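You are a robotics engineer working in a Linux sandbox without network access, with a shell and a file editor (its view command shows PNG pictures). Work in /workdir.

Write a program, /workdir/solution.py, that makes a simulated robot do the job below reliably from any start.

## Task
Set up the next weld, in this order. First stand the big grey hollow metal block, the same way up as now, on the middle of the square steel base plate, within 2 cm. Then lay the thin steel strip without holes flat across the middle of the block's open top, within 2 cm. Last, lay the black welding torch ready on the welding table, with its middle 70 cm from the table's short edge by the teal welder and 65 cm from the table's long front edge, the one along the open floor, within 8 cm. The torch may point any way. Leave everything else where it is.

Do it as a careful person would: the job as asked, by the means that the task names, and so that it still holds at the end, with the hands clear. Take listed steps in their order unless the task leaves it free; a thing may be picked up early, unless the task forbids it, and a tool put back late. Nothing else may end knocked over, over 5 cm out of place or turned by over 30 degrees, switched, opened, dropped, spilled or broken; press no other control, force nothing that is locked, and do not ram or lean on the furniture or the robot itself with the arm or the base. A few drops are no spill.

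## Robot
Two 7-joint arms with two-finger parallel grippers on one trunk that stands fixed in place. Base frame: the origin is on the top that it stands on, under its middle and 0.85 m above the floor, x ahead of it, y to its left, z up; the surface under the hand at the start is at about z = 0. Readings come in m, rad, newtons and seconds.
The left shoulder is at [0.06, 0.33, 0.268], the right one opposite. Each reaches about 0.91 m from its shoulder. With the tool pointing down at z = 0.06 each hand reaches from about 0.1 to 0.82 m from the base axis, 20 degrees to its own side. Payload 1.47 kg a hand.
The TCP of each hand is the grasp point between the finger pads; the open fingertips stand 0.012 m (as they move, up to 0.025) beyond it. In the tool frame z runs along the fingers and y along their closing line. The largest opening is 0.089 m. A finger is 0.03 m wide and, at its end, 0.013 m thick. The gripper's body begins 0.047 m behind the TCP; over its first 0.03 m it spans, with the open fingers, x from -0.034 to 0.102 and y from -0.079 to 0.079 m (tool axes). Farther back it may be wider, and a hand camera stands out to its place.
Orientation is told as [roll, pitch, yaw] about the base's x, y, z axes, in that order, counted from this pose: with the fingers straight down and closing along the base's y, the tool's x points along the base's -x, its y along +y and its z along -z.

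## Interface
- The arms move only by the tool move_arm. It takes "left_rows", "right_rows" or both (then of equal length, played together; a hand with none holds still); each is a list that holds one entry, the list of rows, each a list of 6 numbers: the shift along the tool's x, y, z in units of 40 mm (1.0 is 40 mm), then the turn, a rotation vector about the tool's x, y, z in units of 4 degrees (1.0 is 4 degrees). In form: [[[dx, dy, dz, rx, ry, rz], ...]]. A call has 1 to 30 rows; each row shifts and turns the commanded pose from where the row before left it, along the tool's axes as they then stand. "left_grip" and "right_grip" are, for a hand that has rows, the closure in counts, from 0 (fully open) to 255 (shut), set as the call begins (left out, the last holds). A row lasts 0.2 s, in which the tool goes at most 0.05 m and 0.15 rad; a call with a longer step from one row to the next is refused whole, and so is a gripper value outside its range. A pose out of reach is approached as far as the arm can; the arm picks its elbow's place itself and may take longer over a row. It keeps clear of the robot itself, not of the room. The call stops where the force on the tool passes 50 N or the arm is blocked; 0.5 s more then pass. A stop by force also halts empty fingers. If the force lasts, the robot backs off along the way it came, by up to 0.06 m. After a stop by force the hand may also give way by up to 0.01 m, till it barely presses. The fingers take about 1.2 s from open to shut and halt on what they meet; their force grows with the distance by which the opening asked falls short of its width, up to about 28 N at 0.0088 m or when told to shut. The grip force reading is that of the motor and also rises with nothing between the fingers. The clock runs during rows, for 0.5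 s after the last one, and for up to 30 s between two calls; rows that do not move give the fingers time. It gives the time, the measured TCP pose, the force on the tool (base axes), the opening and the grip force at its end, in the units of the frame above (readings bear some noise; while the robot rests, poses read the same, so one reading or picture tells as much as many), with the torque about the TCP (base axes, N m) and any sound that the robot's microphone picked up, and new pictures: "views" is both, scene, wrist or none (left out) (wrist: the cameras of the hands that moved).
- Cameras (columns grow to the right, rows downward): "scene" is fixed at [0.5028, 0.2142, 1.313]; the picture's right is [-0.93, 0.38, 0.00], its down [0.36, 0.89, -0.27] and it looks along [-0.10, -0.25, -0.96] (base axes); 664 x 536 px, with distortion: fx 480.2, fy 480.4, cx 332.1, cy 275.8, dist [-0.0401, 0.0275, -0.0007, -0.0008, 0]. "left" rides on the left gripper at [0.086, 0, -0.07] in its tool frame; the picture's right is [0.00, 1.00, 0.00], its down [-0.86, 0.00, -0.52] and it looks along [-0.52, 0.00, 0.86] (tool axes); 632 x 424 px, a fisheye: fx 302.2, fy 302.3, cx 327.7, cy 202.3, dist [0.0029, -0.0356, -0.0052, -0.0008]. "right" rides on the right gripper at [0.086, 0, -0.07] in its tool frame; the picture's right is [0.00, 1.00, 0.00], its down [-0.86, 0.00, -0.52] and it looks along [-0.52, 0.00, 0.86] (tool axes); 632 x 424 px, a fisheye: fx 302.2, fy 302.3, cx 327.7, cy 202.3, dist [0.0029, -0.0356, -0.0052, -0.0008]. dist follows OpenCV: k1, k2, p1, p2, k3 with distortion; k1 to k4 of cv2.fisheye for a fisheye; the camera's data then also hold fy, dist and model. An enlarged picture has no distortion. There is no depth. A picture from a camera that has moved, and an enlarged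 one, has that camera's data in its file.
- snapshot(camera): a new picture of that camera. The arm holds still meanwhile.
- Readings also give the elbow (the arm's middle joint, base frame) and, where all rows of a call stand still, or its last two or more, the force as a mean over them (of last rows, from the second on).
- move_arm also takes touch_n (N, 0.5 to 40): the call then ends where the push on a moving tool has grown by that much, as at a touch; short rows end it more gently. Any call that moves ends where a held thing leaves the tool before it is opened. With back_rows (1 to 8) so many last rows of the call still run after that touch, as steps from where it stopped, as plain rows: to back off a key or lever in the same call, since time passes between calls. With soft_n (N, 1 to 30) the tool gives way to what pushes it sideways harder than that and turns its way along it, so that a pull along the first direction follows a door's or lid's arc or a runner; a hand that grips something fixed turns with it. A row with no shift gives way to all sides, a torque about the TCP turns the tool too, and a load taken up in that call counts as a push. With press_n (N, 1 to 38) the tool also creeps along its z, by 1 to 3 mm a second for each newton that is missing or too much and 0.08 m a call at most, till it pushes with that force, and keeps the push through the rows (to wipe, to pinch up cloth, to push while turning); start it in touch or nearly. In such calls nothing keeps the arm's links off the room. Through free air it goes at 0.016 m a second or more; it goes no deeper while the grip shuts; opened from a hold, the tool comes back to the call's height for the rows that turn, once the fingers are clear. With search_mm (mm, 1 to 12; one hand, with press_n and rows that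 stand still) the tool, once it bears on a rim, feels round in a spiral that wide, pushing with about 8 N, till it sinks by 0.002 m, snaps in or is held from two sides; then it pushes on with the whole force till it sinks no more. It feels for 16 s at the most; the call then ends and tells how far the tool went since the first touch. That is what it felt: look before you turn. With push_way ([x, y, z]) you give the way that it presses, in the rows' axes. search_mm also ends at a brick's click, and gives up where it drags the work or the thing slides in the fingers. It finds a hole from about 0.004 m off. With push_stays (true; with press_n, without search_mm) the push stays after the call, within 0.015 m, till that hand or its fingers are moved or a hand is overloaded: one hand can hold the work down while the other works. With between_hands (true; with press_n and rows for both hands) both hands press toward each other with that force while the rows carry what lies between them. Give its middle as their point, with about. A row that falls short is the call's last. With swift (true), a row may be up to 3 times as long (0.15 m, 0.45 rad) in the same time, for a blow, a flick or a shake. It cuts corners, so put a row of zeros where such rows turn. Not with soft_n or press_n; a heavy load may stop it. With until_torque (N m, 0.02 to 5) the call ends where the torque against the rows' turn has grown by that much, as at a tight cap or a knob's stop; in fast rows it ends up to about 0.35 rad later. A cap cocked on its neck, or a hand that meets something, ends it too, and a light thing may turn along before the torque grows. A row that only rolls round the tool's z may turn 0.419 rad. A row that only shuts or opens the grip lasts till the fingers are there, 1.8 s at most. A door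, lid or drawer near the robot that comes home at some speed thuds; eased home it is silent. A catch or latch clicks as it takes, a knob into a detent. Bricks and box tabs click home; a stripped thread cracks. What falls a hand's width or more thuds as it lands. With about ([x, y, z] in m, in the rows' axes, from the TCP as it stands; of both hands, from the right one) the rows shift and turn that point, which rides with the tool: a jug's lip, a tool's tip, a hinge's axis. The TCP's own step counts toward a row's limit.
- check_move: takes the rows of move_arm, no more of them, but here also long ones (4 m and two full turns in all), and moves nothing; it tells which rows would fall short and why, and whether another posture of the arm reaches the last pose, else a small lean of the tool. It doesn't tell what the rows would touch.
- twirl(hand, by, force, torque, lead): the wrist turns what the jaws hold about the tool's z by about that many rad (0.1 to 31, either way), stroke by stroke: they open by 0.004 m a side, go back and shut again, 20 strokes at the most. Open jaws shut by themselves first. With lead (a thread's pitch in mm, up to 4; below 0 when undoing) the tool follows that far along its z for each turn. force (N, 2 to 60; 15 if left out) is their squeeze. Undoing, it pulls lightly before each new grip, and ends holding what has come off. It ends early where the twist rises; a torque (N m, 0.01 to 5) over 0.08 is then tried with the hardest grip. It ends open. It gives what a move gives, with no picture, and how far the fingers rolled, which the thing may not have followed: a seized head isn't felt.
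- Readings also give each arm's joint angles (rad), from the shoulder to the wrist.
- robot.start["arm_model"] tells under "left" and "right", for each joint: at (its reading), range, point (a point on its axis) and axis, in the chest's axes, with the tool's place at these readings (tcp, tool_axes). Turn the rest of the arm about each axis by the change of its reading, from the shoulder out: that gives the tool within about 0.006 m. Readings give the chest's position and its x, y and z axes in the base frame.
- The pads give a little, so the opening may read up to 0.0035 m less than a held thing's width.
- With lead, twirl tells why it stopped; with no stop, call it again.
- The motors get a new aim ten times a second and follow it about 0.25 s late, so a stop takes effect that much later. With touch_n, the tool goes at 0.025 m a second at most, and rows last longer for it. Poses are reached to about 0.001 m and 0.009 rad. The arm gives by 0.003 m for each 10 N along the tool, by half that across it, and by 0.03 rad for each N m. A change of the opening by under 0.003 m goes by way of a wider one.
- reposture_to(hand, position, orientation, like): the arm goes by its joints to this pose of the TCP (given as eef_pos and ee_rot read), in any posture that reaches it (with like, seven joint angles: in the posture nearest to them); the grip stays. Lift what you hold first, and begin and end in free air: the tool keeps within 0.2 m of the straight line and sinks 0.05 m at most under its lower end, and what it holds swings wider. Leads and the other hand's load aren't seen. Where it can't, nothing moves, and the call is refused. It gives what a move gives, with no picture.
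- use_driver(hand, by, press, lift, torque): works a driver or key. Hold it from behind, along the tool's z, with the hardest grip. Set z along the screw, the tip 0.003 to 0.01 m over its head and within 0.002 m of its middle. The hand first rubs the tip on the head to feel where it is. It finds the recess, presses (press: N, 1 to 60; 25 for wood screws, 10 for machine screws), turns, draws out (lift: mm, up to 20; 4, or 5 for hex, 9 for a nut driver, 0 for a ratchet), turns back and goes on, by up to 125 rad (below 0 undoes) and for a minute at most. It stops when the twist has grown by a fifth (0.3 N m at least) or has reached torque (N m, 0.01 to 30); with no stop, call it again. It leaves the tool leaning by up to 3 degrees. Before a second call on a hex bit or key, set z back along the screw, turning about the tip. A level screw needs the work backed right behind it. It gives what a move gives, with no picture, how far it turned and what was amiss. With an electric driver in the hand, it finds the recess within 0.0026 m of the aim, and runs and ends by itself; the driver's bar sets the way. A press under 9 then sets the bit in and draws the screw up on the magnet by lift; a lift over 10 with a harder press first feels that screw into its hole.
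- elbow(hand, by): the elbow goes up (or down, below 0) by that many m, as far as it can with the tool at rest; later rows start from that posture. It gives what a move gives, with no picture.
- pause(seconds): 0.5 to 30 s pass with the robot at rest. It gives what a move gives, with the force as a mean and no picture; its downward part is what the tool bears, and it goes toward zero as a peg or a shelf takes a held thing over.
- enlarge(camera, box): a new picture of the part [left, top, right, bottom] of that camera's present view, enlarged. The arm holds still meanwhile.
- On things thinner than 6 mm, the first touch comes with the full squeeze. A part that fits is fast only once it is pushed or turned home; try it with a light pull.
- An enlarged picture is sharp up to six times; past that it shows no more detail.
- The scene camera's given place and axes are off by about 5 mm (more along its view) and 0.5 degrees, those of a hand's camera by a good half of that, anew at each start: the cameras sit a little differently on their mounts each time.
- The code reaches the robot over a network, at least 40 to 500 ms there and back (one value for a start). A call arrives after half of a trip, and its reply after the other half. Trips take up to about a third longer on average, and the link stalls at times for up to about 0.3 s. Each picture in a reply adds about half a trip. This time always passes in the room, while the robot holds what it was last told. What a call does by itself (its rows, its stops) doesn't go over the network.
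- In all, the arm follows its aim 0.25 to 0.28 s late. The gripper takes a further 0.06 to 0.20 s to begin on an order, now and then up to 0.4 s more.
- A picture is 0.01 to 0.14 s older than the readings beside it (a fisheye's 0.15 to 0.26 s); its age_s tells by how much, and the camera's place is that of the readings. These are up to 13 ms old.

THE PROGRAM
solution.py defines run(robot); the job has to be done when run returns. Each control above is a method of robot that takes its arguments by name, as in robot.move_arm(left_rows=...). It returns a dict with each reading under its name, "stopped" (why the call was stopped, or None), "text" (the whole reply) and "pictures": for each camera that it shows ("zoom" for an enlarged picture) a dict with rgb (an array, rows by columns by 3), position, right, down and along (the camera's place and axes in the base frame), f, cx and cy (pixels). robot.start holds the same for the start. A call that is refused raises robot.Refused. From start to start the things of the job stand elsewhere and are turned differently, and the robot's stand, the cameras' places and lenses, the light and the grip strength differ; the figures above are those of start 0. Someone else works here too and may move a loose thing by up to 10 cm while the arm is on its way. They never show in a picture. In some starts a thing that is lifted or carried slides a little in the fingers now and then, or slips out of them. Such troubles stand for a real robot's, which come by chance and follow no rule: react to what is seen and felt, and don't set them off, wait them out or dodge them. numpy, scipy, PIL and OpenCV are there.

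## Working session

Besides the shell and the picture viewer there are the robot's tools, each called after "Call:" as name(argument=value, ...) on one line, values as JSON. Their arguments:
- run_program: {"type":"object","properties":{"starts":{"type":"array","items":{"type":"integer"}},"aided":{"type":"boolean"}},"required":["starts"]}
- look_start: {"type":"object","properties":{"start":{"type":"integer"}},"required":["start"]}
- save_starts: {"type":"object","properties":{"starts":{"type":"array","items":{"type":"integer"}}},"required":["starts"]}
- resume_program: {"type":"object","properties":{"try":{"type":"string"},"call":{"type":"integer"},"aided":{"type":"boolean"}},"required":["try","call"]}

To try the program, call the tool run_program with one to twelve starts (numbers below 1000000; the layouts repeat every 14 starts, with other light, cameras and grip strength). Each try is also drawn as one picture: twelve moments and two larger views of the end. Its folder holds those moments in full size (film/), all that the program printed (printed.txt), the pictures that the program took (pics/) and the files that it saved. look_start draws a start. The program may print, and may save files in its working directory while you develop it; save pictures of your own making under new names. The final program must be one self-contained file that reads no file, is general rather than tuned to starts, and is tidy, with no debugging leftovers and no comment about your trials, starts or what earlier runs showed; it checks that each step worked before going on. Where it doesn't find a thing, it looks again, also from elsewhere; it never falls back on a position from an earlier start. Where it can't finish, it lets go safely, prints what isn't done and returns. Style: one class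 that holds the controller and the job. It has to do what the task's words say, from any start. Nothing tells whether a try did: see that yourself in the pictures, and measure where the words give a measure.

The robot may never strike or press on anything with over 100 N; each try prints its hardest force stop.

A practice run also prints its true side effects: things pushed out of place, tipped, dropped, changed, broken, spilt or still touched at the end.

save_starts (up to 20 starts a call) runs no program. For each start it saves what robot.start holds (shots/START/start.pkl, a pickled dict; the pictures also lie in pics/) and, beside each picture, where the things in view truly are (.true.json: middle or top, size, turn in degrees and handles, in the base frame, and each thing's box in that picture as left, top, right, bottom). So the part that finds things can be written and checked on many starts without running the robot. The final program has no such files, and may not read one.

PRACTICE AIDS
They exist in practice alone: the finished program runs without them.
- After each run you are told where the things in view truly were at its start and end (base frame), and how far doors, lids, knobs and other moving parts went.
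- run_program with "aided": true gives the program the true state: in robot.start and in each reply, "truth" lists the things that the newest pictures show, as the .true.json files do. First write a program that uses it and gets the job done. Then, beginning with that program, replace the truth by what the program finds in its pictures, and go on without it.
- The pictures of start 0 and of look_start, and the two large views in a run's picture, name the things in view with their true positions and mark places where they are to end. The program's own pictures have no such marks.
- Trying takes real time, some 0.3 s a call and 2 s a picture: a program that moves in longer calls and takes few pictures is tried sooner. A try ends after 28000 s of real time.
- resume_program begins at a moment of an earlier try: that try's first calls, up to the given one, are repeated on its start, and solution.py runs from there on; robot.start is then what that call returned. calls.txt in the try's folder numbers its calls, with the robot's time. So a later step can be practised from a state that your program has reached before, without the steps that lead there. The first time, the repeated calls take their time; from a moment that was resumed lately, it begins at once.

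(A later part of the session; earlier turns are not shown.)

```bash
cd /workdir; ls dev runs; cat dev/build.sh; wc -l dev/vis.py dev/job.py; cat dev/vis.py
```

```text
dev:
a.py
base.py
bench.py
bench2.py
build.sh
cam.py
collect.py
ev.py
extra_drop.py
extra_shove.py
falls.py
job.py
job_v1.py
job_v2.py
job_v3.py
mont.py
redo.py
rep.py
show.py
summ.py
t1.py
t2.py
t3.py
t4.py
t5.py
t6.py
tail.py
vis.py
vis_old.py
vis_v1.py
vis_v2.py
x_drag.py
x_reach.py

runs:
002_start0
003_start0
004_start0
005_start0
006_start10
006_start11
006_start4
007_start10
009_start1
009_start12
009_start5
009_start7
009_start8
009_start9
010_start0
010_start10
010_start7
011_start10
011_start7
012_start14
012_start15
012_start16
012_start17
012_start18
012_start19
012_start20
012_start21
012_start22
012_start23
012_start24
012_start25
013_start26
013_start27
013_start28
013_start29
013_start30
013_start31
013_start32
013_start33
014_start34
014_start35
014_start36
014_start37
014_start38
014_start39
015_start35
016_start38
017_start40
017_start41
017_start42
017_start43
017_start44
017_start45
018_start46
018_start47
018_start48
018_start49
018_start50
018_start51
018_start52
018_start53
019_start10
020_start10
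020_start11
020_start4
020_start8
020_start9
#!/bin/bash
cd /workdir/dev
if [ "$1" = final ]; then cat vis.py job.py > ../solution.py; else cat vis.py job.py $1 tail.py > ../solution.py; fi
python -c "import ast;ast.parse(open('../solution.py').read())"
  318 dev/vis.py
  492 dev/job.py
  810 total
"""Sets up the next weld: block on the base plate, strip across the block, torch ready on the table.

Poses are arrays of x, y, z, yaw, pitch, roll in the base frame. A thing's pose is that of the
middle of its top face; a hand's pose is that of its TCP, with zero angles for fingers straight down.
"""

from collections import namedtuple

import cv2
import numpy as np
from scipy import ndimage
from scipy.optimize import least_squares
from scipy.spatial.transform import Rotation

UP = np.array([0.0, 0.0, 1.0])


def rectangle(half_x, half_y, outward=1):
    """A rectangle's sides, each as middle, direction from bright to dark, and half length."""
    return [side for way in (1, -1) for side in ((way * half_x, 0, way * outward, 0, half_y),
                                                 (0, way * half_y, 0, way * outward, half_x))]


# What a thing looks like from above. top: its height when it lies on the table. period: the turn that
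# leaves its look unchanged. plain: it is a blank sheet, which may look darker than its surroundings.
Shape = namedtuple("Shape", "name sides top period plain")
BLOCK = Shape("block", rectangle(0.0397, 0.0397) + rectangle(0.0355, 0.0355, -1), 0.0965, np.pi / 2, False)
STRIP = Shape("strip", rectangle(0.0598, 0.0249), 0.006, np.pi, True)
PLATE = Shape("base plate", rectangle(0.0787, 0.0787), 0.008, np.pi / 2, True)
TORCH = Shape("torch", rectangle(0.0123, 0.0151), 0.054, 2 * np.pi, False)  # the label on its clamp
CORNER = Shape("table corner", [(0, 0.11, 1, 0, 0.11), (0.19, 0, 0, 1, 0.19)], 0.0, 2 * np.pi, False)

Fit = namedtuple("Fit", "pose support visible")

CORNER_AREA = (-0.35, 0.15, -1.05, -0.45)  # x0, x1, y0, y1
MOUNT_PLAY = np.array([0.004, 0.004, 0.008, 0.005, 0.005, 0.005])  # how far a camera may sit off, m and rad


def axes_of(pose):
    return Rotation.from_euler("ZYX", pose[3:]).as_matrix()


def to_base(pose, points):
    """Points given in a pose's own axes, in the base frame."""
    return pose[:3] + np.asarray(points, float) @ axes_of(pose).T


def level(point, height, yaw):
    return np.array([point[0], point[1], height, yaw, 0.0, 0.0])


def nearest_turn(angle, period, wish):
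    """The angle plus whole periods that comes nearest to `wish`."""
    return wish + (angle - wish + period / 2) % period - period / 2


def distance(a, b):
    return float(np.hypot(a[0] - b[0], a[1] - b[1]))


def around(point, radius):
    return point[0] - radius, point[0] + radius, point[1] - radius, point[1] + radius


def level_grid(area, height, step):
    """Points of the level rectangle area = (x0, x1, y0, y1), as rows along x and columns along y."""
    x, y = np.meshgrid(np.arange(area[0], area[1], step), np.arange(area[2], area[3], step), indexing="ij")
    return np.stack([x, y, np.full_like(x, height)], -1)


def fingertip(opening):
    """How far the fingertips stand beyond the TCP."""
    return float(np.interp(opening, [0.033, 0.047, 0.054, 0.065, 0.0745, 0.089],
                           [0.0248, 0.0234, 0.0224, 0.0200, 0.0174, 0.0124]))


def project(picture, points):
    """Pixels of points in a hand's fisheye picture; far outside it for points out of sight."""
    x, y, z = np.moveaxis((points - picture["position"]) @ picture["axes"].T, -1, 0)
    radius = np.hypot(x, y) + 1e-12
    angle = np.arctan2(radius, z)
    scale = angle * np.polyval([*picture["dist"][::-1], 1], angle ** 2) / radius
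    pixels = np.stack([picture["f"] * x * scale + picture["cx"], picture["fy"] * y * scale + picture["cy"]], -1)
    return np.where((angle < 1.05)[..., None], pixels, -1000.0)


def sample(image, pixels):
    pixels = pixels.astype(np.float32)
    return cv2.remap(image, pixels[..., 0], pixels[..., 1], cv2.INTER_LINEAR)


def remount(picture, mount):
    """The picture with its camera shifted and turned by `mount`, in the camera's own axes."""
    axes = picture["axes"]
    return dict(picture, position=picture["position"] + axes.T @ mount[:3],
                axes=Rotation.from_rotvec(mount[3:]).as_matrix() @ axes)


def prepare(raw, opening):
    """Adds to a hand's picture its axes, its grey values and a mask of what the gripper leaves in sight."""
    picture = dict(raw, position=np.array(raw["position"], float),
                   axes=np.array([raw["right"], raw["down"], raw["along"]], float))
    picture["grey"] = cv2.GaussianBlur(raw["rgb"].astype(np.float32).mean(2), (0, 0), 0.7)
    picture["clear"] = clear = np.ones(picture["grey"].shape, np.float32)
    in_tool = dict(picture, position=np.array([0.086, 0, -0.07]),
                   axes=np.array([[0, 1, 0], [-0.856, 0, -0.517], [-0.517, 0, 0.856]]))
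    tip = fingertip(opening) + 0.004
    for side in (-1, 1):
        finger = [(x, side * (opening / 2 + y), z) for x in (-0.019, 0.019)
                  for y, z in ((-0.004, tip), (0.017, tip), (-0.012, -0.045), (0.04, -0.04))]
        cv2.fillConvexPoly(clear, cv2.convexHull(project(in_tool, np.array(finger)).astype(np.int32)), 0)
    clear[int(project(in_tool, np.array([0.034, 0, -0.04]))[1]):] = 0
    return picture


def hide(picture, pose, half_x, half_y, depth):
    """The picture with a box that hangs `depth` below the pose masked out."""
    corners = [(x, y, z) for x in (-half_x, half_x) for y in (-half_y, half_y) for z in (0, -depth)]
    pixels = project(picture, to_base(pose, corners)).astype(np.int32)
    pixels, clear = pixels[pixels[:, 0] > -1000], picture["clear"].copy()
    if len(pixels):
        cv2.fillConvexPoly(clear, cv2.convexHull(pixels), 0)
    return dict(picture, clear=clear)


def trace_edges(picture, shape, pose, reach):
    """Looks within `reach` pixels of points along the shape's sides for their edge.

    Gives the points, the pixels found and the edges' normals there, and the share of sides in sight."""
    sides = np.repeat(np.array(shape.sides, float), 15, 0)
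    middles, normals = (np.pad(part, ((0, 0), (0, 1))) for part in (sides[:, :2], sides[:, 2:4]))
    tangents = np.cross(UP, normals)
    points = middles + tangents * sides[:, 4:] * np.resize(np.linspace(-0.8, 0.8, 15), (len(sides), 1))
    pixels, across, along = (project(picture, to_base(pose, points + 1e-3 * way)) for way in (0, normals, tangents))
    normal = (along - pixels)[:, ::-1] * (1, -1)
    normal *= np.sign(np.sum(normal * (across - pixels), 1))[:, None]
    normal /= np.linalg.norm(normal, axis=1)[:, None] + 1e-9
    offsets = np.arange(-reach - 1, reach + 1.01, 0.25)
    line = pixels[:, None] + offsets[:, None] * normal[:, None]
    grey = np.mean([sample(picture["grey"], line + k * normal[:, None, ::-1] * (1, -1)) for k in (-1, 0, 1)], 0)
    drop = grey[:, :-8] - grey[:, 8:]
    if shape.plain:
        drop = np.maximum(drop, -0.7 * drop)
    contrast = drop / (grey[:, :-8] + grey[:, 8:] + 30)
    offsets = offsets[4:-4]
    peak = (drop == ndimage.maximum_filter1d(drop, 5, axis=1)) & (contrast > 0.015)
    peak[:, [0, -1]] = False
    merit = np.where(peak, np.minimum(contrast, 0.15) * (1 - 0.5 * (offsets / reach) ** 2), 0)
    visible = sample(picture["clear"], pixels[None])[0] > 0.99
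    found = visible & (merit.max(1) > 0)
    pixels = pixels + offsets[merit.argmax(1)][:, None] * normal
    return (points[found], pixels[found], normal[found]), visible.mean()


def misfit(picture, pose, edges):
    """Distances in pixels between traced edges and where the pose puts them."""
    points, pixels, normals = edges
    return np.sum((project(picture, to_base(pose, points)) - pixels) * normals, 1)


def fit_shape(picture, shape, pose, may_tilt=False, reach=0.004):
    """Draws a pose onto the shape's edges; the support is the share of visible sides that then agree."""
    pose = np.array(pose, float)
    stiffness = np.array([10, 10, 60, 1, 6, 6][:6 if may_tilt else 4])
    free = len(stiffness)
    pixels = max(3.0, reach * picture["f"] / np.linalg.norm(pose[:3] - picture["position"]))
    for span in (pixels, max(3.0, pixels / 2), 3.0):
        edges, _ = trace_edges(picture, shape, pose, span)

        def errors(change):
            return np.concatenate([misfit(picture, pose + np.pad(change, (0, 6 - free)), edges), stiffness * change])

        pose[:free] += least_squares(errors, np.zeros(free), loss="cauchy", f_scale=span / 4,
                                     x_scale=1 / stiffness, max_nfev=15).x
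    edges, visible = trace_edges(picture, shape, pose, 3.0)
    agreeing = np.sum(np.abs(misfit(picture, pose, edges)) < 1.5)
    return Fit(pose, agreeing / max(1.0, 15 * len(shape.sides) * visible), visible)


def roughness(picture, shape, pose):
    """The share of a sheet's inside that holds edges, as of holes or pins."""
    half_x, half_y = np.max(shape.sides, 0)[:2] - 0.006
    pixels = project(picture, to_base(pose, level_grid((-half_x, half_x, -half_y, half_y), 0, 0.002)))
    grey = np.log(sample(picture["grey"], pixels) + 20)
    clear = cv2.erode(sample(picture["clear"], pixels), np.ones((3, 3))) > 0.99
    return np.sum((np.hypot(*np.gradient(grey)) > 0.08) & clear) / max(1, clear.sum())


def shape_guesses(picture, shape, area, height, yaws):
    """The level poses within `area` at which the picture best shows the shape's sides, with their scores."""
    sides = np.array(shape.sides, float)
    step = max(0.002, sides[:, 4].max() / 40)
    margin = np.max(np.hypot(sides[:, 0], sides[:, 1]) + sides[:, 4]) + 3 * step
    grid = level_grid(np.add(area, [-margin, margin, -margin, margin]), height, step)
    pixels = project(picture, grid)
    clear = cv2.erode(sample(picture["clear"], pixels), np.ones((5, 5))) > 0.99
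    slopes = np.array(np.gradient(cv2.GaussianBlur(np.log(sample(picture["grey"], pixels) + 20), (0, 0), 0.8)))
    strength = np.hypot(*slopes) * clear
    layers = np.dstack([*(slopes * clear / (strength + 0.05)), np.minimum(strength / 0.1, 1)]).astype(np.float32)
    size = int(np.hypot(*strength.shape))
    best, best_yaw = np.full(strength.shape, -1.0, np.float32), np.zeros(strength.shape)
    for yaw in yaws:
        turn = axes_of(level((0, 0), 0, yaw))[:2, :2]
        warp = np.c_[turn.T, np.array(strength.shape[::-1]) / 2 - turn.T @ (size / 2, size / 2)]
        turned = cv2.warpAffine(layers, warp, (size, size), flags=cv2.INTER_LINEAR | cv2.WARP_INVERSE_MAP)
        responses = []
        for x, y, normal_x, normal_y, half in sides:
            drop = turned[..., :2] @ (turn @ (-normal_x, -normal_y)).astype(np.float32)
            if shape.plain:
                drop = np.maximum(drop, -0.7 * drop)
            length = int(1.8 * half / step) | 1
            window, slack = ((length, 1), (2, 1)) if normal_x else ((1, length), (1, 2))
            response = cv2.dilate(cv2.blur(drop, window), np.ones(slack))
            responses.append(np.roll(response, (-round(x / step), -round(y / step)), (0, 1)))
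        score = 0.75 * np.mean(responses, 0) + 0.25 * np.min(responses, 0)
        if shape.plain:
            score -= cv2.blur(turned[..., 2], [int((2 * half - 0.014) / step) | 1 for half in sides.max(0)[1::-1]])
        score = cv2.warpAffine(score, warp, strength.shape[::-1])
        best_yaw[score > best] = yaw
        best = np.maximum(best, score)
    inside = np.all((grid[..., :2] >= area[::2]) & (grid[..., :2] <= area[1::2]), -1)
    peaks = map(tuple, np.argwhere((best == ndimage.maximum_filter(best, 9)) & inside))
    return [(level(grid[peak], height, best_yaw[peak]), best[peak])
            for peak in sorted(peaks, key=lambda peak: -best[peak])[:3]]


def colours(picture, points):
    """Masks of the red, the brass and the teal among a grid of points."""
    red, green, blue = np.moveaxis(sample(picture["rgb"], project(picture, points)).astype(float), -1, 0)
    return ((red > 90) & (red > 1.5 * green) & (red > 1.5 * blue),
            (red > 70) & (green > 0.6 * red) & (green < red) & (blue < 0.65 * green),
            (green > 35) & (red < 0.65 * green) & (np.abs(blue - green) < 0.3 * green))


def torch_guesses(picture, area):
    """Poses of the torch's label, which lies between a red trigger and a brass nut 12 cm apart."""
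    grid = level_grid(np.add(area, [-0.1, 0.1, -0.1, 0.1]), 0.048, 0.002)
    spots = []
    for mask, smallest in zip(colours(picture, grid), (15, 40)):
        labels, count = ndimage.label(ndimage.binary_closing(mask, iterations=3))
        spots.append([grid[labels == n].mean(0) for n in range(1, count + 1)
                      if smallest < np.sum(labels == n) < 800])
    return [level(trigger + 0.72 * (nut - trigger), TORCH.top, np.arctan2(*(nut - trigger)[1::-1]))
            for trigger in spots[0] for nut in spots[1] if 0.10 < np.linalg.norm(nut - trigger) < 0.14]


def settle(picture, shape, guess, last):
    """The best fit near a level guess. Things that may lie aslant are also tried tilted, and as last seen."""
    if shape not in (BLOCK, STRIP):
        return fit_shape(picture, shape, guess)
    starts = [guess + (0, 0, 0, 0, *tilt) for tilt in ((0.15, 0), (-0.15, 0), (0, 0.15), (0, -0.15))]
    if last is not None and distance(last, guess) < 0.02:
        starts.insert(0, last)
    best = fit_shape(picture, shape, guess, may_tilt=True)
    for start in starts:
        if 0.55 < best.support < 0.95:
            best = max(best, fit_shape(picture, shape, start, may_tilt=True), key=lambda fit: fit.support)
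    if np.hypot(*best.pose[4:]) < np.radians(4):
        return best._replace(pose=fit_shape(picture, shape, level(best.pose, *best.pose[2:4])).pose)
    return best


def recognise(picture, shape, area, height, last=None):
    """Yields the poses at which the picture shows the thing within `area`, at about that height."""
    if shape is TORCH:
        hints = torch_guesses(picture, area) + ([] if last is None else [last])
        searches = [(around(hint, 0.018), hint[3] + np.radians(np.arange(-16, 17, 4))) for hint in hints]
    else:
        searches = [(area, np.arange(0, shape.period, np.radians(4)))]
    for area, yaws in searches:
        for guess, score in shape_guesses(picture, shape, area, height, yaws):
            pose, support, visible = settle(picture, shape, guess, last)
            if visible < 0.5 or support < 0.82 or score < visible * max(0.2, 1.15 - support):
                continue
            if np.linalg.norm(pose[:3] - guess[:3]) > 0.03 or shape.plain and roughness(picture, shape, pose) > 0.06:
                continue
            if shape is TORCH:
                sight = pose[:3] - picture["position"]
                pose[:3] += sight * (shape.top - pose[2]) / sight[2]
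            yield pose


def strip_can_lie(strip, block, eye):
    """Whether a strip seen from `eye` can be at this pose: flat on the block's rim, or low and not behind the block."""
    if strip[2] < block[2] - 0.03:
        return all(distance(point, block) > 0.04 for point in np.linspace(strip[:3], eye, 40) if point[2] < block[2])
    return distance(strip, block) < 0.06 and abs(strip[2] - block[2] - STRIP.top) < 0.012 and np.hypot(*strip[4:]) < 0.2


def recognise_corner(picture):
    """The table's corner by the teal welder, with x away from its front edge and y away from its short edge."""
    without_holes = cv2.morphologyEx(picture["grey"], cv2.MORPH_OPEN, np.ones((19, 19)))
    picture = dict(picture, grey=without_holes)
    for guess, score in shape_guesses(picture, CORNER, CORNER_AREA, 0, np.radians(np.arange(-24, 25, 4))):
        pose, support, visible = fit_shape(picture, CORNER, guess, reach=0.015)
        _, _, teal = colours(picture, to_base(pose, level_grid((0, 1, -0.6, 0), 0, 0.01)))
        if score > 0.3 and support > 0.8 and visible > 0.5 and teal.mean() > 0.015:
            return pose
    return None


def fit_mount(shape, sightings):
    """The shift and turn of a camera on its mount that best reconcile its sightings of one thing at rest.

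    Also gives the mean misfit of the worst sighting, in pixels."""
    traces = [(picture, trace_edges(picture, shape, fit_shape(picture, shape, pose).pose, 3.0)[0])
              for picture, pose in sightings]
    last = sightings[-1][1]

    def misfits(guess):
        pose = level(last[:2] + guess[6:8], shape.top, last[3] + guess[8])
        return [misfit(remount(picture, guess[:6]), pose, edges) for picture, edges in traces]

    def errors(guess):
        return np.concatenate([*(0.15 * part for part in misfits(guess)), guess[:6] / MOUNT_PLAY])

    best = least_squares(errors, np.zeros(9), x_scale=0.003).x
    return best[:6], max(np.abs(part).mean() for part in misfits(best))
```

```bash
cd /workdir; cat dev/job.py
```

```text
# How a hand takes a thing. point: the TCP in the thing's axes. turn, period: the hand's possible yaws
# from the thing's. closure: the grip on the way in. width, weight: the opening and the load that a good
# hold reads. landing: the change of force that tells that it rests. pace: the options for carrying it;
# the block would topple if it slid down and were dragged on, so any change of force ends its carry.
Grasp = namedtuple("Grasp", "hand point turn period closure width weight landing pace")
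GRASPS = {BLOCK.name: Grasp("left", (0, 0, -0.032), 0, np.pi / 2, 0, 0.080, 8.5, 7, {"step": 0.02, "touch_n": 3}),
          STRIP.name: Grasp("left", (0, 0, 0.017), 0, np.pi, 65, 0.050, 2.3, 3, {"step": 0.04}),
          TORCH.name: Grasp("right", (0, -0.043, -0.020), np.pi / 2, np.pi, 60, 0.037, 14, 12, {"step": 0.02})}

# Something in the hand's way. near: how near to its point leaning fingers get with ease.
# room: how far from it the strip has to lie to be taken from straight above.
Obstacle = namedtuple("Obstacle", "point near room")

TORCH_GOAL = (0.65, 0.70, 0)  # from the table's front edge and from its short edge
TORCH_MIDDLE = (0.035, -0.065, 0)  # from its label, along and across the barrel
TORCH_TIP = (0.27, -0.045, 0)

SIDE = {"left": 1, "right": -1}
SHOULDER = {"left": np.array([0.06, 0.33]), "right": np.array([0.06, -0.33])}
WORK_AREA = {"left": (0.05, 0.8, -0.25, 0.7), "right": (0.1, 0.85, -0.7, 0.25)}
INNER_REACH = 0.22  # nearer to its shoulder a hand cannot point straight down
TRAVEL_HEIGHT = 0.18
LOOK_HEIGHT = 0.13  # of the TCP over a thing's top
HOVER_HEIGHT = 0.045
CLEARANCE = 0.022  # under what is carried
ATTEMPTS = 20
STILL = [0.0] * 6  # a row that gives the arm, the fingers or a push time to settle


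def viewpoints(*places):
    return [level((x, y), 0.32, np.radians(yaw)) for x, y, yaw in places]


LOOKOUTS = {"left": viewpoints((0.38, 0.08, 90), (0.38, 0.33, 90), (0.32, -0.05, 90), (0.50, 0.12, 180),
                               (0.50, 0.40, 180), (0.55, 0.22, 90), (0.34, 0.52, 120), (0.32, 0.22, 180)),
            "right": viewpoints((0.48, -0.24, -100), (0.48, -0.02, -100), (0.48, -0.38, -180),
                                (0.48, -0.12, -180), (0.36, -0.40, -100))}
CORNER_LOOKOUTS = viewpoints((0.24, -0.62, -155), (0.26, -0.60, -120), (0.30, -0.62, -170),
                             (0.22, -0.62, -135), (0.28, -0.55, -110), (0.36, -0.48, -100))
PARKED = {"left": viewpoints((0.34, 0.50, 120))[0], "right": CORNER_LOOKOUTS[0]}


def tool_axes(pose):
    return axes_of(pose) @ np.diag([-1.0, 1.0, -1.0])


def shifted(pose, shift):
    return pose + np.pad(np.asarray(shift, float), (0, 3))


def relative(pose, point, turn):
    """The pose at `point` in the given pose's axes, turned about its z."""
    yaw, pitch, roll = Rotation.from_matrix(axes_of(pose) @ axes_of(level((0, 0), 0, turn))).as_euler("ZYX")
    return np.array([*to_base(pose, point), nearest_turn(yaw, 2 * np.pi, pose[3] + turn), pitch, roll])


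def heading(start, end):
    return float(np.arctan2(end[1] - start[1], end[0] - start[0]))


def direction(angle):
    return np.array([np.cos(angle), np.sin(angle), 0.0])


def easy_yaw(hand, point):
    """A yaw at which the wrist's last joint is far from its limits."""
    return heading(SHOULDER[hand], point) + np.radians(120 if hand == "left" else -150)


def grasp_pose(shape, pose, yaw=None):
    """The hand's pose on a thing, with its yaw as near as may be to the given or an easy one."""
    grasp = GRASPS[shape.name]
    wish = easy_yaw(grasp.hand, pose) if yaw is None else yaw
    return relative(pose, grasp.point, nearest_turn(pose[3] + grasp.turn, grasp.period, wish) - pose[3])


def drag_pose(strip, obstacle, from_behind):
    """The left hand's pose for sliding the strip, leaning away from an obstacle, and the heading of the pull."""
    way = heading(obstacle.point, strip)
    if from_behind:
        extent = np.max(STRIP.sides, 0)[:2] @ np.abs(direction(strip[3] - way)[:2])
        spot = strip[:3] * (1, 1, 0) - (extent + 0.012) * direction(way)
    else:
        tops = to_base(strip, level_grid((-0.048, 0.05, -0.016, 0.018), 0, 0.004).reshape(-1, 3))
        spot = min(tops, key=lambda top: distance(top, strip) + 5 * max(0, obstacle.near - distance(top, obstacle.point)))
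        way = heading(obstacle.point, spot)
    lean = np.radians(28 if distance(spot, obstacle.point) > obstacle.near - 0.004 else 42)
    yaw = nearest_turn(way + np.pi / 2, np.pi, easy_yaw("left", strip))
    side = np.sin(yaw - way)
    return relative(np.array([*spot, yaw, 0, side * lean]), (0, side * 0.007, fingertip(0)), 0), way


def strip_route(strip, block):
    """Points that lead the strip round the block and in from one side, and its yaw across the block.

    Brought in sideways, the strip cannot tip into the hollow if it slips."""
    side = nearest_turn(block[3], BLOCK.period, -np.pi / 2)
    sweep = nearest_turn(heading(block, strip) - side, 2 * np.pi, 0)
    arc = [block[:3] + 0.21 * direction(side + turn) for turn in np.linspace(sweep, 0, int(abs(sweep) / 0.9) + 2)[1:]]
    return [*arc, block[:3] + 0.125 * direction(side)], side + np.pi / 2


class WeldSetup:
    """Drives the two arms through the three steps of the job."""

    def __init__(self, robot):
        self.robot = robot
        self.state = dict(robot.start)
        self.aim = {hand: self.measured(hand, 0.0) for hand in SIDE}
        self.mount = {hand: np.zeros(6) for hand in SIDE}
        self.held = {hand: None for hand in SIDE}
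        self.places = {}

    # Motion

    def measured(self, hand, near_yaw):
        roll, pitch, yaw = self.state[f"{hand}_ee_rot"]
        return np.array([*self.state[f"{hand}_eef_pos"], nearest_turn(yaw, 2 * np.pi, near_yaw), pitch, roll])

    def opening(self, hand):
        return self.state[f"{hand}_gripper_width"]

    def send(self, hand, rows, **options):
        self.state.update(self.robot.move_arm(**{f"{hand}_rows": [rows]}, **options))
        return not self.state["stopped"]

    def grip(self, hand, closure):
        self.send(hand, [STILL], **{f"{hand}_grip": closure})

    def move(self, hand, way, step=0.04, **options):
        """Moves a hand straight to a pose, or through several; tells whether it got there without being stopped."""
        poses = [self.aim[hand]]
        for goal in np.atleast_2d(way):
            change = goal - poses[-1]
            count = int(max(np.linalg.norm(change[:3]) / step, np.linalg.norm(change[3:]) / 0.11)) + 1
            poses.extend(np.linspace(poses[-1], goal, count + 1)[1:])
        start, goal = poses[0], poses[-1]
        rows = [[*(tool_axes(a).T @ (b - a)[:3] / 0.04),
                 *(Rotation.from_matrix(tool_axes(a).T @ tool_axes(b)).as_rotvec() / np.radians(4))]
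                for a, b in zip(poses, poses[1:])]
        rows = np.array([STILL] * 4 * ("press_n" in options) + rows + [STILL] * 2 * (not options)).tolist()
        unstopped = all(self.send(hand, rows[first:first + 30], **options) for first in range(0, len(rows), 30))
        reached = self.measured(hand, (start[3] + goal[3]) / 2)
        arrived = unstopped and np.linalg.norm(reached[:3] - goal[:3]) < 0.015
        # Rows count from the commanded pose, which the reading only scatters around.
        self.aim[hand] = (goal + reached) / 2 if arrived else reached
        return arrived

    def touch(self, hand, goal, force):
        """Moves slowly toward the goal; tells whether the hand met something on the way."""
        return not self.move(hand, goal, 0.004, touch_n=force)

    def rise(self, hand, height):
        if self.aim[hand][2] < height - 0.005:
            self.move(hand, shifted(self.aim[hand], UP * (height - self.aim[hand][2])), 0.025)

    def cross(self, hand, way, **options):
        """Moves a hand like `move`, but round its own shoulder where that is in the way."""
        poses = [self.aim[hand]]
        for goal in np.atleast_2d(way):
            line = np.linspace(poses[-1], goal, 21)
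            radii = [distance(pose, SHOULDER[hand]) for pose in line]
            nearest = int(np.argmin(radii))
            if 0 < nearest < 20 and radii[nearest] < INNER_REACH:
                outward = direction(heading(SHOULDER[hand], line[nearest]))
                poses.append(shifted(line[nearest], (INNER_REACH + 0.04 - radii[nearest]) * outward))
            poses.append(goal)
        return self.move(hand, poses[1:], **options)

    def travel(self, hand, goal):
        """Takes an empty hand to the goal, over everything on the table."""
        if distance(self.aim[hand], goal) > 0.02 or abs(self.aim[hand][3] - goal[3]) > 0.3:
            self.rise(hand, TRAVEL_HEIGHT)
            if goal[2] < TRAVEL_HEIGHT and not self.cross(hand, shifted(goal, UP * (TRAVEL_HEIGHT - goal[2]))):
                return False
        return self.cross(hand, goal)

    def straighten(self, hand, goal):
        """Takes a hand to a pose high up, with the elbow in line between shoulder and hand."""
        self.rise(hand, 0.24)
        way = heading(SHOULDER[hand], goal)
        posture = [-SIDE[hand] * way, -0.5, 0.0, 2.2, 0.0, 1.4, SIDE[hand] * (goal[3] - way) - np.pi]
        try:
            self.state.update(self.robot.reposture_to(
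                hand=hand, position=goal[:3].tolist(), like=[float(angle) for angle in posture],
                orientation=[0.0, 0.0, float(nearest_turn(goal[3], 2 * np.pi, 0))]))
            self.aim[hand] = self.measured(hand, goal[3])
        except self.robot.Refused:
            self.travel(hand, goal)

    # Seeing

    def look(self, hand):
        raw = self.robot.snapshot(camera=hand)["pictures"][hand]
        return remount(prepare(raw, self.opening(hand)), self.mount[hand])

    def spot(self, picture, shape, area):
        """Looks for a thing in a picture, at the heights where it may be, and notes its place."""
        last, block, strip = (self.places.get(thing.name) for thing in (shape, BLOCK, STRIP))
        if shape is PLATE:
            picture = hide(picture, block, 0.044, 0.044, BLOCK.top)
        if shape in (BLOCK, PLATE) and strip is not None and strip[2] > shape.top:
            picture = hide(picture, strip, 0.063, 0.028, STRIP.top)
        searches = [(area, shape.top)]
        if last is not None and 0.004 < last[2] - shape.top < 0.05:
            searches.insert(0, (around(last, 0.05), last[2]))
        if last is not None and shape is STRIP:
            searches.insert(0, (around(block, 0.05), block[2] + STRIP.top))
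        for area, height in searches:
            for pose in recognise(picture, shape, area, height, last):
                if shape is not STRIP or strip_can_lie(pose, block, picture["position"]):
                    self.places[shape.name] = pose
                    return pose
        return None

    def overlook(self, hand, shape):
        """The pose from which a hand sees a thing from close above."""
        pose = self.places[shape.name]
        pose = level(pose, pose[2], pose[3])
        view = grasp_pose(BLOCK if shape is PLATE else shape, pose)
        view[2] = max(pose[2] + LOOK_HEIGHT, TRAVEL_HEIGHT)
        shortfall = max(0.0, INNER_REACH + 0.01 - distance(view, SHOULDER[hand]))
        return shifted(view, shortfall * direction(heading(SHOULDER[hand], view)))

    def inspect(self, hand, shape):
        """Measures a thing from close above its last known place, following it if it has moved."""
        turn = 0.0
        for _ in range(5):
            expected, view = self.places[shape.name], self.overlook(hand, shape)
            self.travel(hand, view + (0, 0, 0, np.copysign(turn, easy_yaw(hand, view) - view[3]), 0, 0))
            pose = self.spot(self.look(hand), shape, around(expected, 0.13))
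            if pose is None and not turn:
                turn = np.pi / 2
            elif pose is None or distance(pose, expected) < 0.03:
                return pose
        return None

    def find(self, hand, shape):
        """Finds a thing where it was last seen or else from one lookout after another."""
        pose = self.inspect(hand, shape) if shape.name in self.places else None
        for lookout in LOOKOUTS[hand]:
            if pose is None:
                self.travel(hand, lookout)
                if self.spot(self.look(hand), shape, WORK_AREA[hand]) is not None:
                    pose = self.inspect(hand, shape)
        if pose is None:
            raise RuntimeError(f"the {shape.name} is nowhere to be seen")
        return pose

    def calibrate(self, hand, shape):
        """Learns how a hand's camera sits on its mount, from three views of a thing on the table."""
        for _ in range(4):
            pose = self.find(hand, shape)
            view = self.overlook(hand, shape)
            sightings = []
            for goal in (view, view + (0, 0, 0, np.pi / 2, 0, 0), level(view, shape.top + 0.06, view[3])):
                self.travel(hand, goal)
                picture = self.look(hand)
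                seen = self.spot(picture, shape, around(pose, 0.025))
                if seen is None:
                    break
                seen[3] = nearest_turn(seen[3], shape.period, pose[3])
                sightings.append((picture, seen))
            else:
                mount, error = fit_mount(shape, sightings)
                if error < 1.5:
                    self.mount[hand] = mount
                    return

    def find_torch_goal(self):
        """Measures the torch's goal from the table's edges, from two lookouts that agree."""
        goals = []
        for lookout in CORNER_LOOKOUTS:
            self.travel("right", lookout)
            corner = recognise_corner(self.look("right"))
            if corner is not None:
                goal = to_base(corner, TORCH_GOAL)
                for other in goals:
                    if distance(goal, other) < 0.025:
                        return (goal + other) / 2
                goals.append(goal)
        raise RuntimeError("the table's edges are not to be made out")

    # Handling

    def holds(self, shape):
        grasp = GRASPS[shape.name]
        return abs(self.opening(grasp.hand) - grasp.width) < 0.006

    def let_go(self, shape):
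        grasp = GRASPS[shape.name]
        self.grip(grasp.hand, grasp.closure)
        self.held[grasp.hand] = None
        self.rise(grasp.hand, max(TRAVEL_HEIGHT, self.aim[grasp.hand][2] + 0.05))

    def home_in(self, shape):
        """Brings the open hand right over a thing; gives its pose as last seen from there, or None."""
        grasp = GRASPS[shape.name]
        self.grip(grasp.hand, grasp.closure)
        for _ in range(4):
            expected = self.places[shape.name]
            goal = grasp_pose(shape, expected)
            if not self.travel(grasp.hand, relative(goal, UP * (HOVER_HEIGHT - grasp.point[2]), 0)):
                return None
            pose = self.spot(self.look(grasp.hand), shape, around(expected, 0.02))
            if pose is None:
                return None
            if distance(pose, expected) < 0.002 and abs(nearest_turn(pose[3] - expected[3], shape.period, 0)) < 0.03:
                return pose
        return None

    def pick(self, shape):
        """Takes a thing where it was last seen; tells whether the hand has it."""
        grasp, pose = GRASPS[shape.name], self.home_in(shape)
        if pose is None:
            return False
        hand, goal = grasp.hand, grasp_pose(shape, pose, self.aim[grasp.hand][3])
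        if shape is STRIP:
            # The fingertips feel for what the strip lies on, then back off, as they reach farther when they shut.
            touched = self.touch(hand, relative(goal, -0.007 * UP, 0), 3)
            blocked = self.aim[hand][2] > goal[2] + 0.001
            if not blocked:
                self.move(hand, relative(self.aim[hand], 0.003 * UP, 0) if touched else goal)
        else:
            blocked = self.touch(hand, goal, 5)
        if not blocked:
            self.grip(hand, 255)
            if self.holds(shape):
                self.held[hand] = shape
                return True
        self.let_go(shape)
        return False

    def carry(self, shape, way):
        """Takes a thing that hangs in the hand along the way; tells whether it got to the end."""
        grasp = GRASPS[shape.name]
        hangs = self.holds(shape) and self.state[f"{grasp.hand}_contact_force"][2] < -grasp.weight / 4
        return hangs and self.cross(grasp.hand, way, **grasp.pace)

    def lower(self, shape, lowest):
        """Lowers a held thing, with the TCP down to `lowest` at most; tells whether it came to rest in the hand."""
        grasp = GRASPS[shape.name]
        goal = shifted(self.aim[grasp.hand], UP * (lowest - self.aim[grasp.hand][2]))
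        return self.holds(shape) and self.touch(grasp.hand, goal, grasp.landing) and self.holds(shape)

    def transfer(self, shape, target, route=()):
        """Picks a thing up and sets it down at the target pose; tells whether it arrived there in the hand.

        Along a route it stays low, where a slip does no harm, and climbs only on the route's last leg."""
        if not self.pick(shape):
            return False
        hand = GRASPS[shape.name].hand
        source, turn = self.aim[hand], target[3] - self.places[shape.name][3]
        goal = grasp_pose(shape, target, nearest_turn(source[3] + turn, shape.period, easy_yaw(hand, target)))
        height = max(goal[2], source[2]) + CLEARANCE
        low = source[2] + 0.05 if route else height
        way = [level(point, low, goal[3]) for point in route[:-1]]
        way += [level(point, height, goal[3]) for point in (*route[-1:], goal)]
        placed = (self.move(hand, level(source, low, source[3]), 0.02)
                  and self.carry(shape, way) and self.lower(shape, goal[2] - 0.012))
        if placed:
            self.places[shape.name] = target.copy()
        else:
            if shape is STRIP and self.holds(shape):
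                self.rise(hand, height)
                self.carry(shape, level(source, height, source[3]))
            self.note_below(shape)
            self.lower(shape, 0.0)
        self.let_go(shape)
        return placed

    def note_below(self, shape):
        """Expects a thing on the table under the hand that held it."""
        grasp = GRASPS[shape.name]
        last, now = self.places[shape.name], self.aim[grasp.hand]
        self.places[shape.name] = level(last[:3] + now[:3] - grasp_pose(shape, last)[:3], shape.top, last[3])

    def drag_strip(self, obstacle, from_behind):
        """Slides the strip clear of an obstacle, with shut fingers on its top or behind it."""
        strip = self.places[STRIP.name]
        contact, way = drag_pose(strip, obstacle, from_behind)
        if self.travel("left", relative(contact, 0.2 * UP, 0)) and self.move("left", relative(contact, 0.06 * UP, 0)):
            seen = self.spot(self.look("left"), STRIP, around(strip, 0.13))
            if seen is None or distance(seen, strip) < 0.008:
                self.grip("left", 255)
                touched = self.touch("left", relative(contact, -0.012 * UP, 0), 3)
                if touched and self.aim["left"][2] < contact[2] + 0.012:
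                    pull = (obstacle.room - distance(strip, obstacle.point)) * direction(way)
                    gently = from_behind or strip[4:].any() or strip[2] > STRIP.top + PLATE.top / 2
                    self.move("left", shifted(self.aim["left"], pull), 0.008, press_n=7 if gently else 10,
                              push_way=(tool_axes(contact).T @ -UP).tolist())
                    self.places[STRIP.name] = level(strip[:3] + pull, STRIP.top, strip[3])
        self.move("left", relative(self.aim["left"], 0.06 * UP, 0))
        self.straighten("left", LOOKOUTS["left"][0])
        self.grip("left", 0)

    def strip_obstacle(self):
        """What keeps the hand from coming straight down on the strip, if anything."""
        strip, block = self.places[STRIP.name], self.places[BLOCK.name]
        if distance(strip, SHOULDER["left"]) < INNER_REACH:
            return Obstacle(SHOULDER["left"], 0.143, INNER_REACH + 0.06)
        if distance(strip, (0, 0)) < 0.14:
            return Obstacle((0, 0), 0.143, 0.2)
        hand = grasp_pose(STRIP, strip)
        # The gripper's body has to clear the block, and its fingers the plate.
        for shape, (back, ahead, aside) in ((BLOCK, (0.07, 0.135, 0.09)), (PLATE, (0.065, 0.065, 0.05))):
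            half = shape.sides[0][0]
            points = to_base(self.places[shape.name], level_grid(around((0, 0), half), 0, half / 8.01).reshape(-1, 3))
            x, y, _ = ((points - hand[:3]) @ tool_axes(level(hand, 0, hand[3]))).T
            if strip[2] < block[2] - 0.03 and np.any((-back < x) & (x < ahead) & (np.abs(y) < aside)):
                return Obstacle(block, 0.08, max(0.19, distance(strip, block) + 0.05))
        return None

    # The job

    def stand_block(self):
        placed = False
        for _ in range(ATTEMPTS):
            block, plate = self.find("left", BLOCK), self.find("left", PLATE)
            if placed and distance(block, plate) < 0.008 and not block[4:].any():
                return
            placed = self.transfer(BLOCK, level(plate, PLATE.top + BLOCK.top, plate[3]))
        raise RuntimeError("the block does not get onto the middle of the plate")

    def lay_strip(self):
        placed, drags = False, 0
        for _ in range(ATTEMPTS):
            strip = self.find("left", STRIP)
            if distance(strip, self.places[BLOCK.name]) < 0.2:
                self.inspect("left", BLOCK)
            block, obstacle = self.places[BLOCK.name], self.strip_obstacle()
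            on_top = strip[2] > block[2] - 0.03
            route, yaw = strip_route(strip, block)
            drags = drags + 1 if obstacle else 0
            if obstacle:
                # Pressed on, the strip may catch in the table's holes; pushed from behind, it rides over them.
                self.drag_strip(obstacle, from_behind=drags % 2 == 0 and not strip[4:].any())
            elif distance(block, self.places[PLATE.name]) > 0.014:
                if on_top:
                    self.transfer(STRIP, level(route[-2], STRIP.top, yaw))
                else:
                    self.stand_block()
                placed = False
            elif placed and on_top and distance(strip, block) < 0.01 and np.hypot(*strip[4:]) < 0.14:
                return
            else:
                placed = self.transfer(STRIP, level(block, block[2] + STRIP.top, yaw), () if on_top else route)
        raise RuntimeError("the strip does not get onto the middle of the block")

    def lay_torch(self):
        self.travel("left", PARKED["left"])
        goal = self.find_torch_goal()
        self.calibrate("right", TORCH)
        placed = False
        for _ in range(ATTEMPTS):
            torch = self.find("right", TORCH)
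            if placed and distance(to_base(torch, TORCH_MIDDLE), goal) < 0.025:
                return
            targets = [relative(level(goal, TORCH.top, torch[3] + turn), np.negative(TORCH_MIDDLE), 0)
                       for turn in np.radians([0, 15, -15, 30, -30, 45])]
            rooms = [min(0.12, distance(to_base(target, TORCH_TIP), self.places[BLOCK.name])) for target in targets]
            placed = self.transfer(TORCH, targets[int(np.argmax(rooms))])
        raise RuntimeError("the torch does not get to its place")

    def withdraw(self):
        """Sets down whatever is still held and takes both hands away."""
        for hand, shape in self.held.items():
            if shape:
                self.lower(shape, 0.0)
                self.let_go(shape)
            self.travel(hand, PARKED[hand])

    def run(self):
        steps = [("stand the block on the base plate", self.stand_block),
                 ("lay the strip across the block", self.lay_strip),
                 ("lay the torch ready", self.lay_torch)]
        try:
            self.straighten("right", PARKED["right"])
            self.straighten("left", LOOKOUTS["left"][0])
            self.calibrate("left", BLOCK)
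            while steps:
                steps[0][1]()
                print(f"Done: {steps.pop(0)[0]}.")
        except Exception as trouble:
            print(f"Not done: {'; '.join(name for name, _ in steps)} ({trouble}).")
        self.withdraw()


def run(robot):
    WeldSetup(robot).run()
```

```bash
cd /workdir; cat dev/extra_drop.py; cat dev/tail.py; dev/build.sh extra_drop.py; wc -l solution.py
```

```text
# ---- forced mishaps (development)
import os as _os
_rng = np.random.default_rng(int.from_bytes(_os.urandom(4), 'little'))
_todo = {'block': 0, 'strip': 2}
_carry = WeldSetup.carry
def _mishap(self, shape, way):
    goal = np.atleast_2d(way)[-1]
    if shape is BLOCK and _todo['block']:
        _todo['block'] -= 1
        d = _rng.uniform(0.03, 0.13); a = self.aim['left']; print('FORCED block at', round(d, 3))
        p = shifted(goal, d * direction(heading(goal, a)))
        if _rng.random() < 0.4:
            return _carry(self, shape, shifted(goal, -0.05 * UP))
        if _carry(self, shape, p): self.grip('left', 0)
        return False
    if shape is STRIP and _todo['strip'] and distance(goal, self.places['block']) < 0.01:
        _todo['strip'] -= 1
        d = _rng.uniform(0.06, 0.14); print('FORCED strip at', round(d, 3))
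        if _carry(self, shape, [*way[:-1], shifted(goal, d * direction(-np.pi / 2))]):
            self.move('left', goal, left_grip=0)
        return False
    return _carry(self, shape, way)
WeldSetup.carry = _mishap


# ---- development logging
import time as _time, pickle as _pickle
_plain_run = run
def run(robot):
    np.set_printoptions(precision=4, suppress=True, linewidth=200)
    out = open('log.txt', 'w'); T = {}; n = [0]; shots = [0]; looks = []
    NAMES = {'block': 'hollow metal block', 'strip': 'steel test strip', 'base plate': 'steel base plate', 'torch': 'welding torch'}
    def log(*a): print(*a, file=out, flush=True)
    def short(t): return (t['centre'], t['yaw'], t['tilt'])
    def note(r):
        for t in r.get('truth') or []:
            if t['name'] in NAMES.values():
                if t['name'] not in T or short(T[t['name']]) != short(t): log('      TRUTH', t['name'], *short(t))
                T[t['name']] = t
    class P:
        start = robot.start; Refused = robot.Refused
        def __getattr__(s, name):
            def f(**k):
                n[0] += 1
                try: r = getattr(robot, name)(**k)
                except robot.Refused as e: log(n[0], name, 'REFUSED', e); raise
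                if name in ('move_arm', 'reposture_to'):
                    h = k.get('hand') or ('left' if 'left_rows' in k else 'right')
                    o = {a: b for a, b in k.items() if 'rows' not in a and a not in ('like', 'position', 'orientation', 'push_way', 'hand')}
                    log(n[0], f"t={r['t']:.1f}", h[0], len(k.get(h + '_rows', [[]])[0]), o or '', r[h + '_eef_pos'], np.degrees(r[h + '_ee_rot']).round(1), 'F', r.get(h + '_mean force', r[h + '_contact_force']), 'T', r[h + '_torque'], 'w', r[h + '_gripper_width'], 'q', np.round(r[h + '_joint angles'], 1), (r['stopped'] or '').split(';')[0].replace('stopped in ','').replace(' (left hand)','').replace(' (right hand)','').replace('the force on the tool changed by as much as was asked','TOUCH'), *[l for l in r['text'].split('\n') if 'sound' in l.lower() or 'heard' in l.lower()])
                else: shots[0] += 1
                note(r); return r
            return f
    note(robot.start)
    W = WeldSetup; before = [None]
    def wrap(name, show=None):
        g = getattr(W, name)
        def f(self, *a, **k):
            if not show: log('>>', name, *[getattr(x, 'name', x) for x in a], *([k] if k else []))
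            before[0] = {n: p.copy() for n, p in self.places.items()}
            t0 = _time.process_time(); r = g(self, *a, **k)
            if show: show(self, a, r, _time.process_time() - t0)
            return r
        setattr(W, name, f)
    def spot(self, a, r, dt):
        t = T.get(NAMES[a[1].name]); e = ''
        if r is not None and t:
            c = to_base(r, (0.0307, -0.0907, 0)) if a[1] is TORCH else r
            e = ('err', ((c[:2] - t['centre'][:2]) * 1000).round(1))
        h = 'right' if a[1] is TORCH else 'left'
        looks.append(dict(shot=shots[0], shape=a[1].name, area=a[2], mount=self.mount[h].copy(), opening=self.opening(h), places=before[0], result=r, truth=dict(T)))
        _pickle.dump(looks, open('looks.pkl', 'wb'))
        log(f'   spot#{shots[0]}', a[1].name, None if r is None else np.r_[r[:3], np.degrees(r[3:]).round(1)], *e, f'{dt:.1f}s')
    wrap('spot', spot)
    wrap('calibrate', lambda self, a, r, dt: log('   mount', self.mount[a[0]] * 1000))
    wrap('find_torch_goal', lambda self, a, r, dt: log('   goal', r))
    for name in ('find', 'pick', 'lower', 'drag_strip'): wrap(name)
    G = globals()
    for name in ('fit_mount', 'recognise_corner'):
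        def mk(g, name):
            def f(*a):
                r = g(*a); log('  ', name, r); return r
            return f
        G[name] = mk(G[name], name)
    _plain_run(P())
897 solution.py
```

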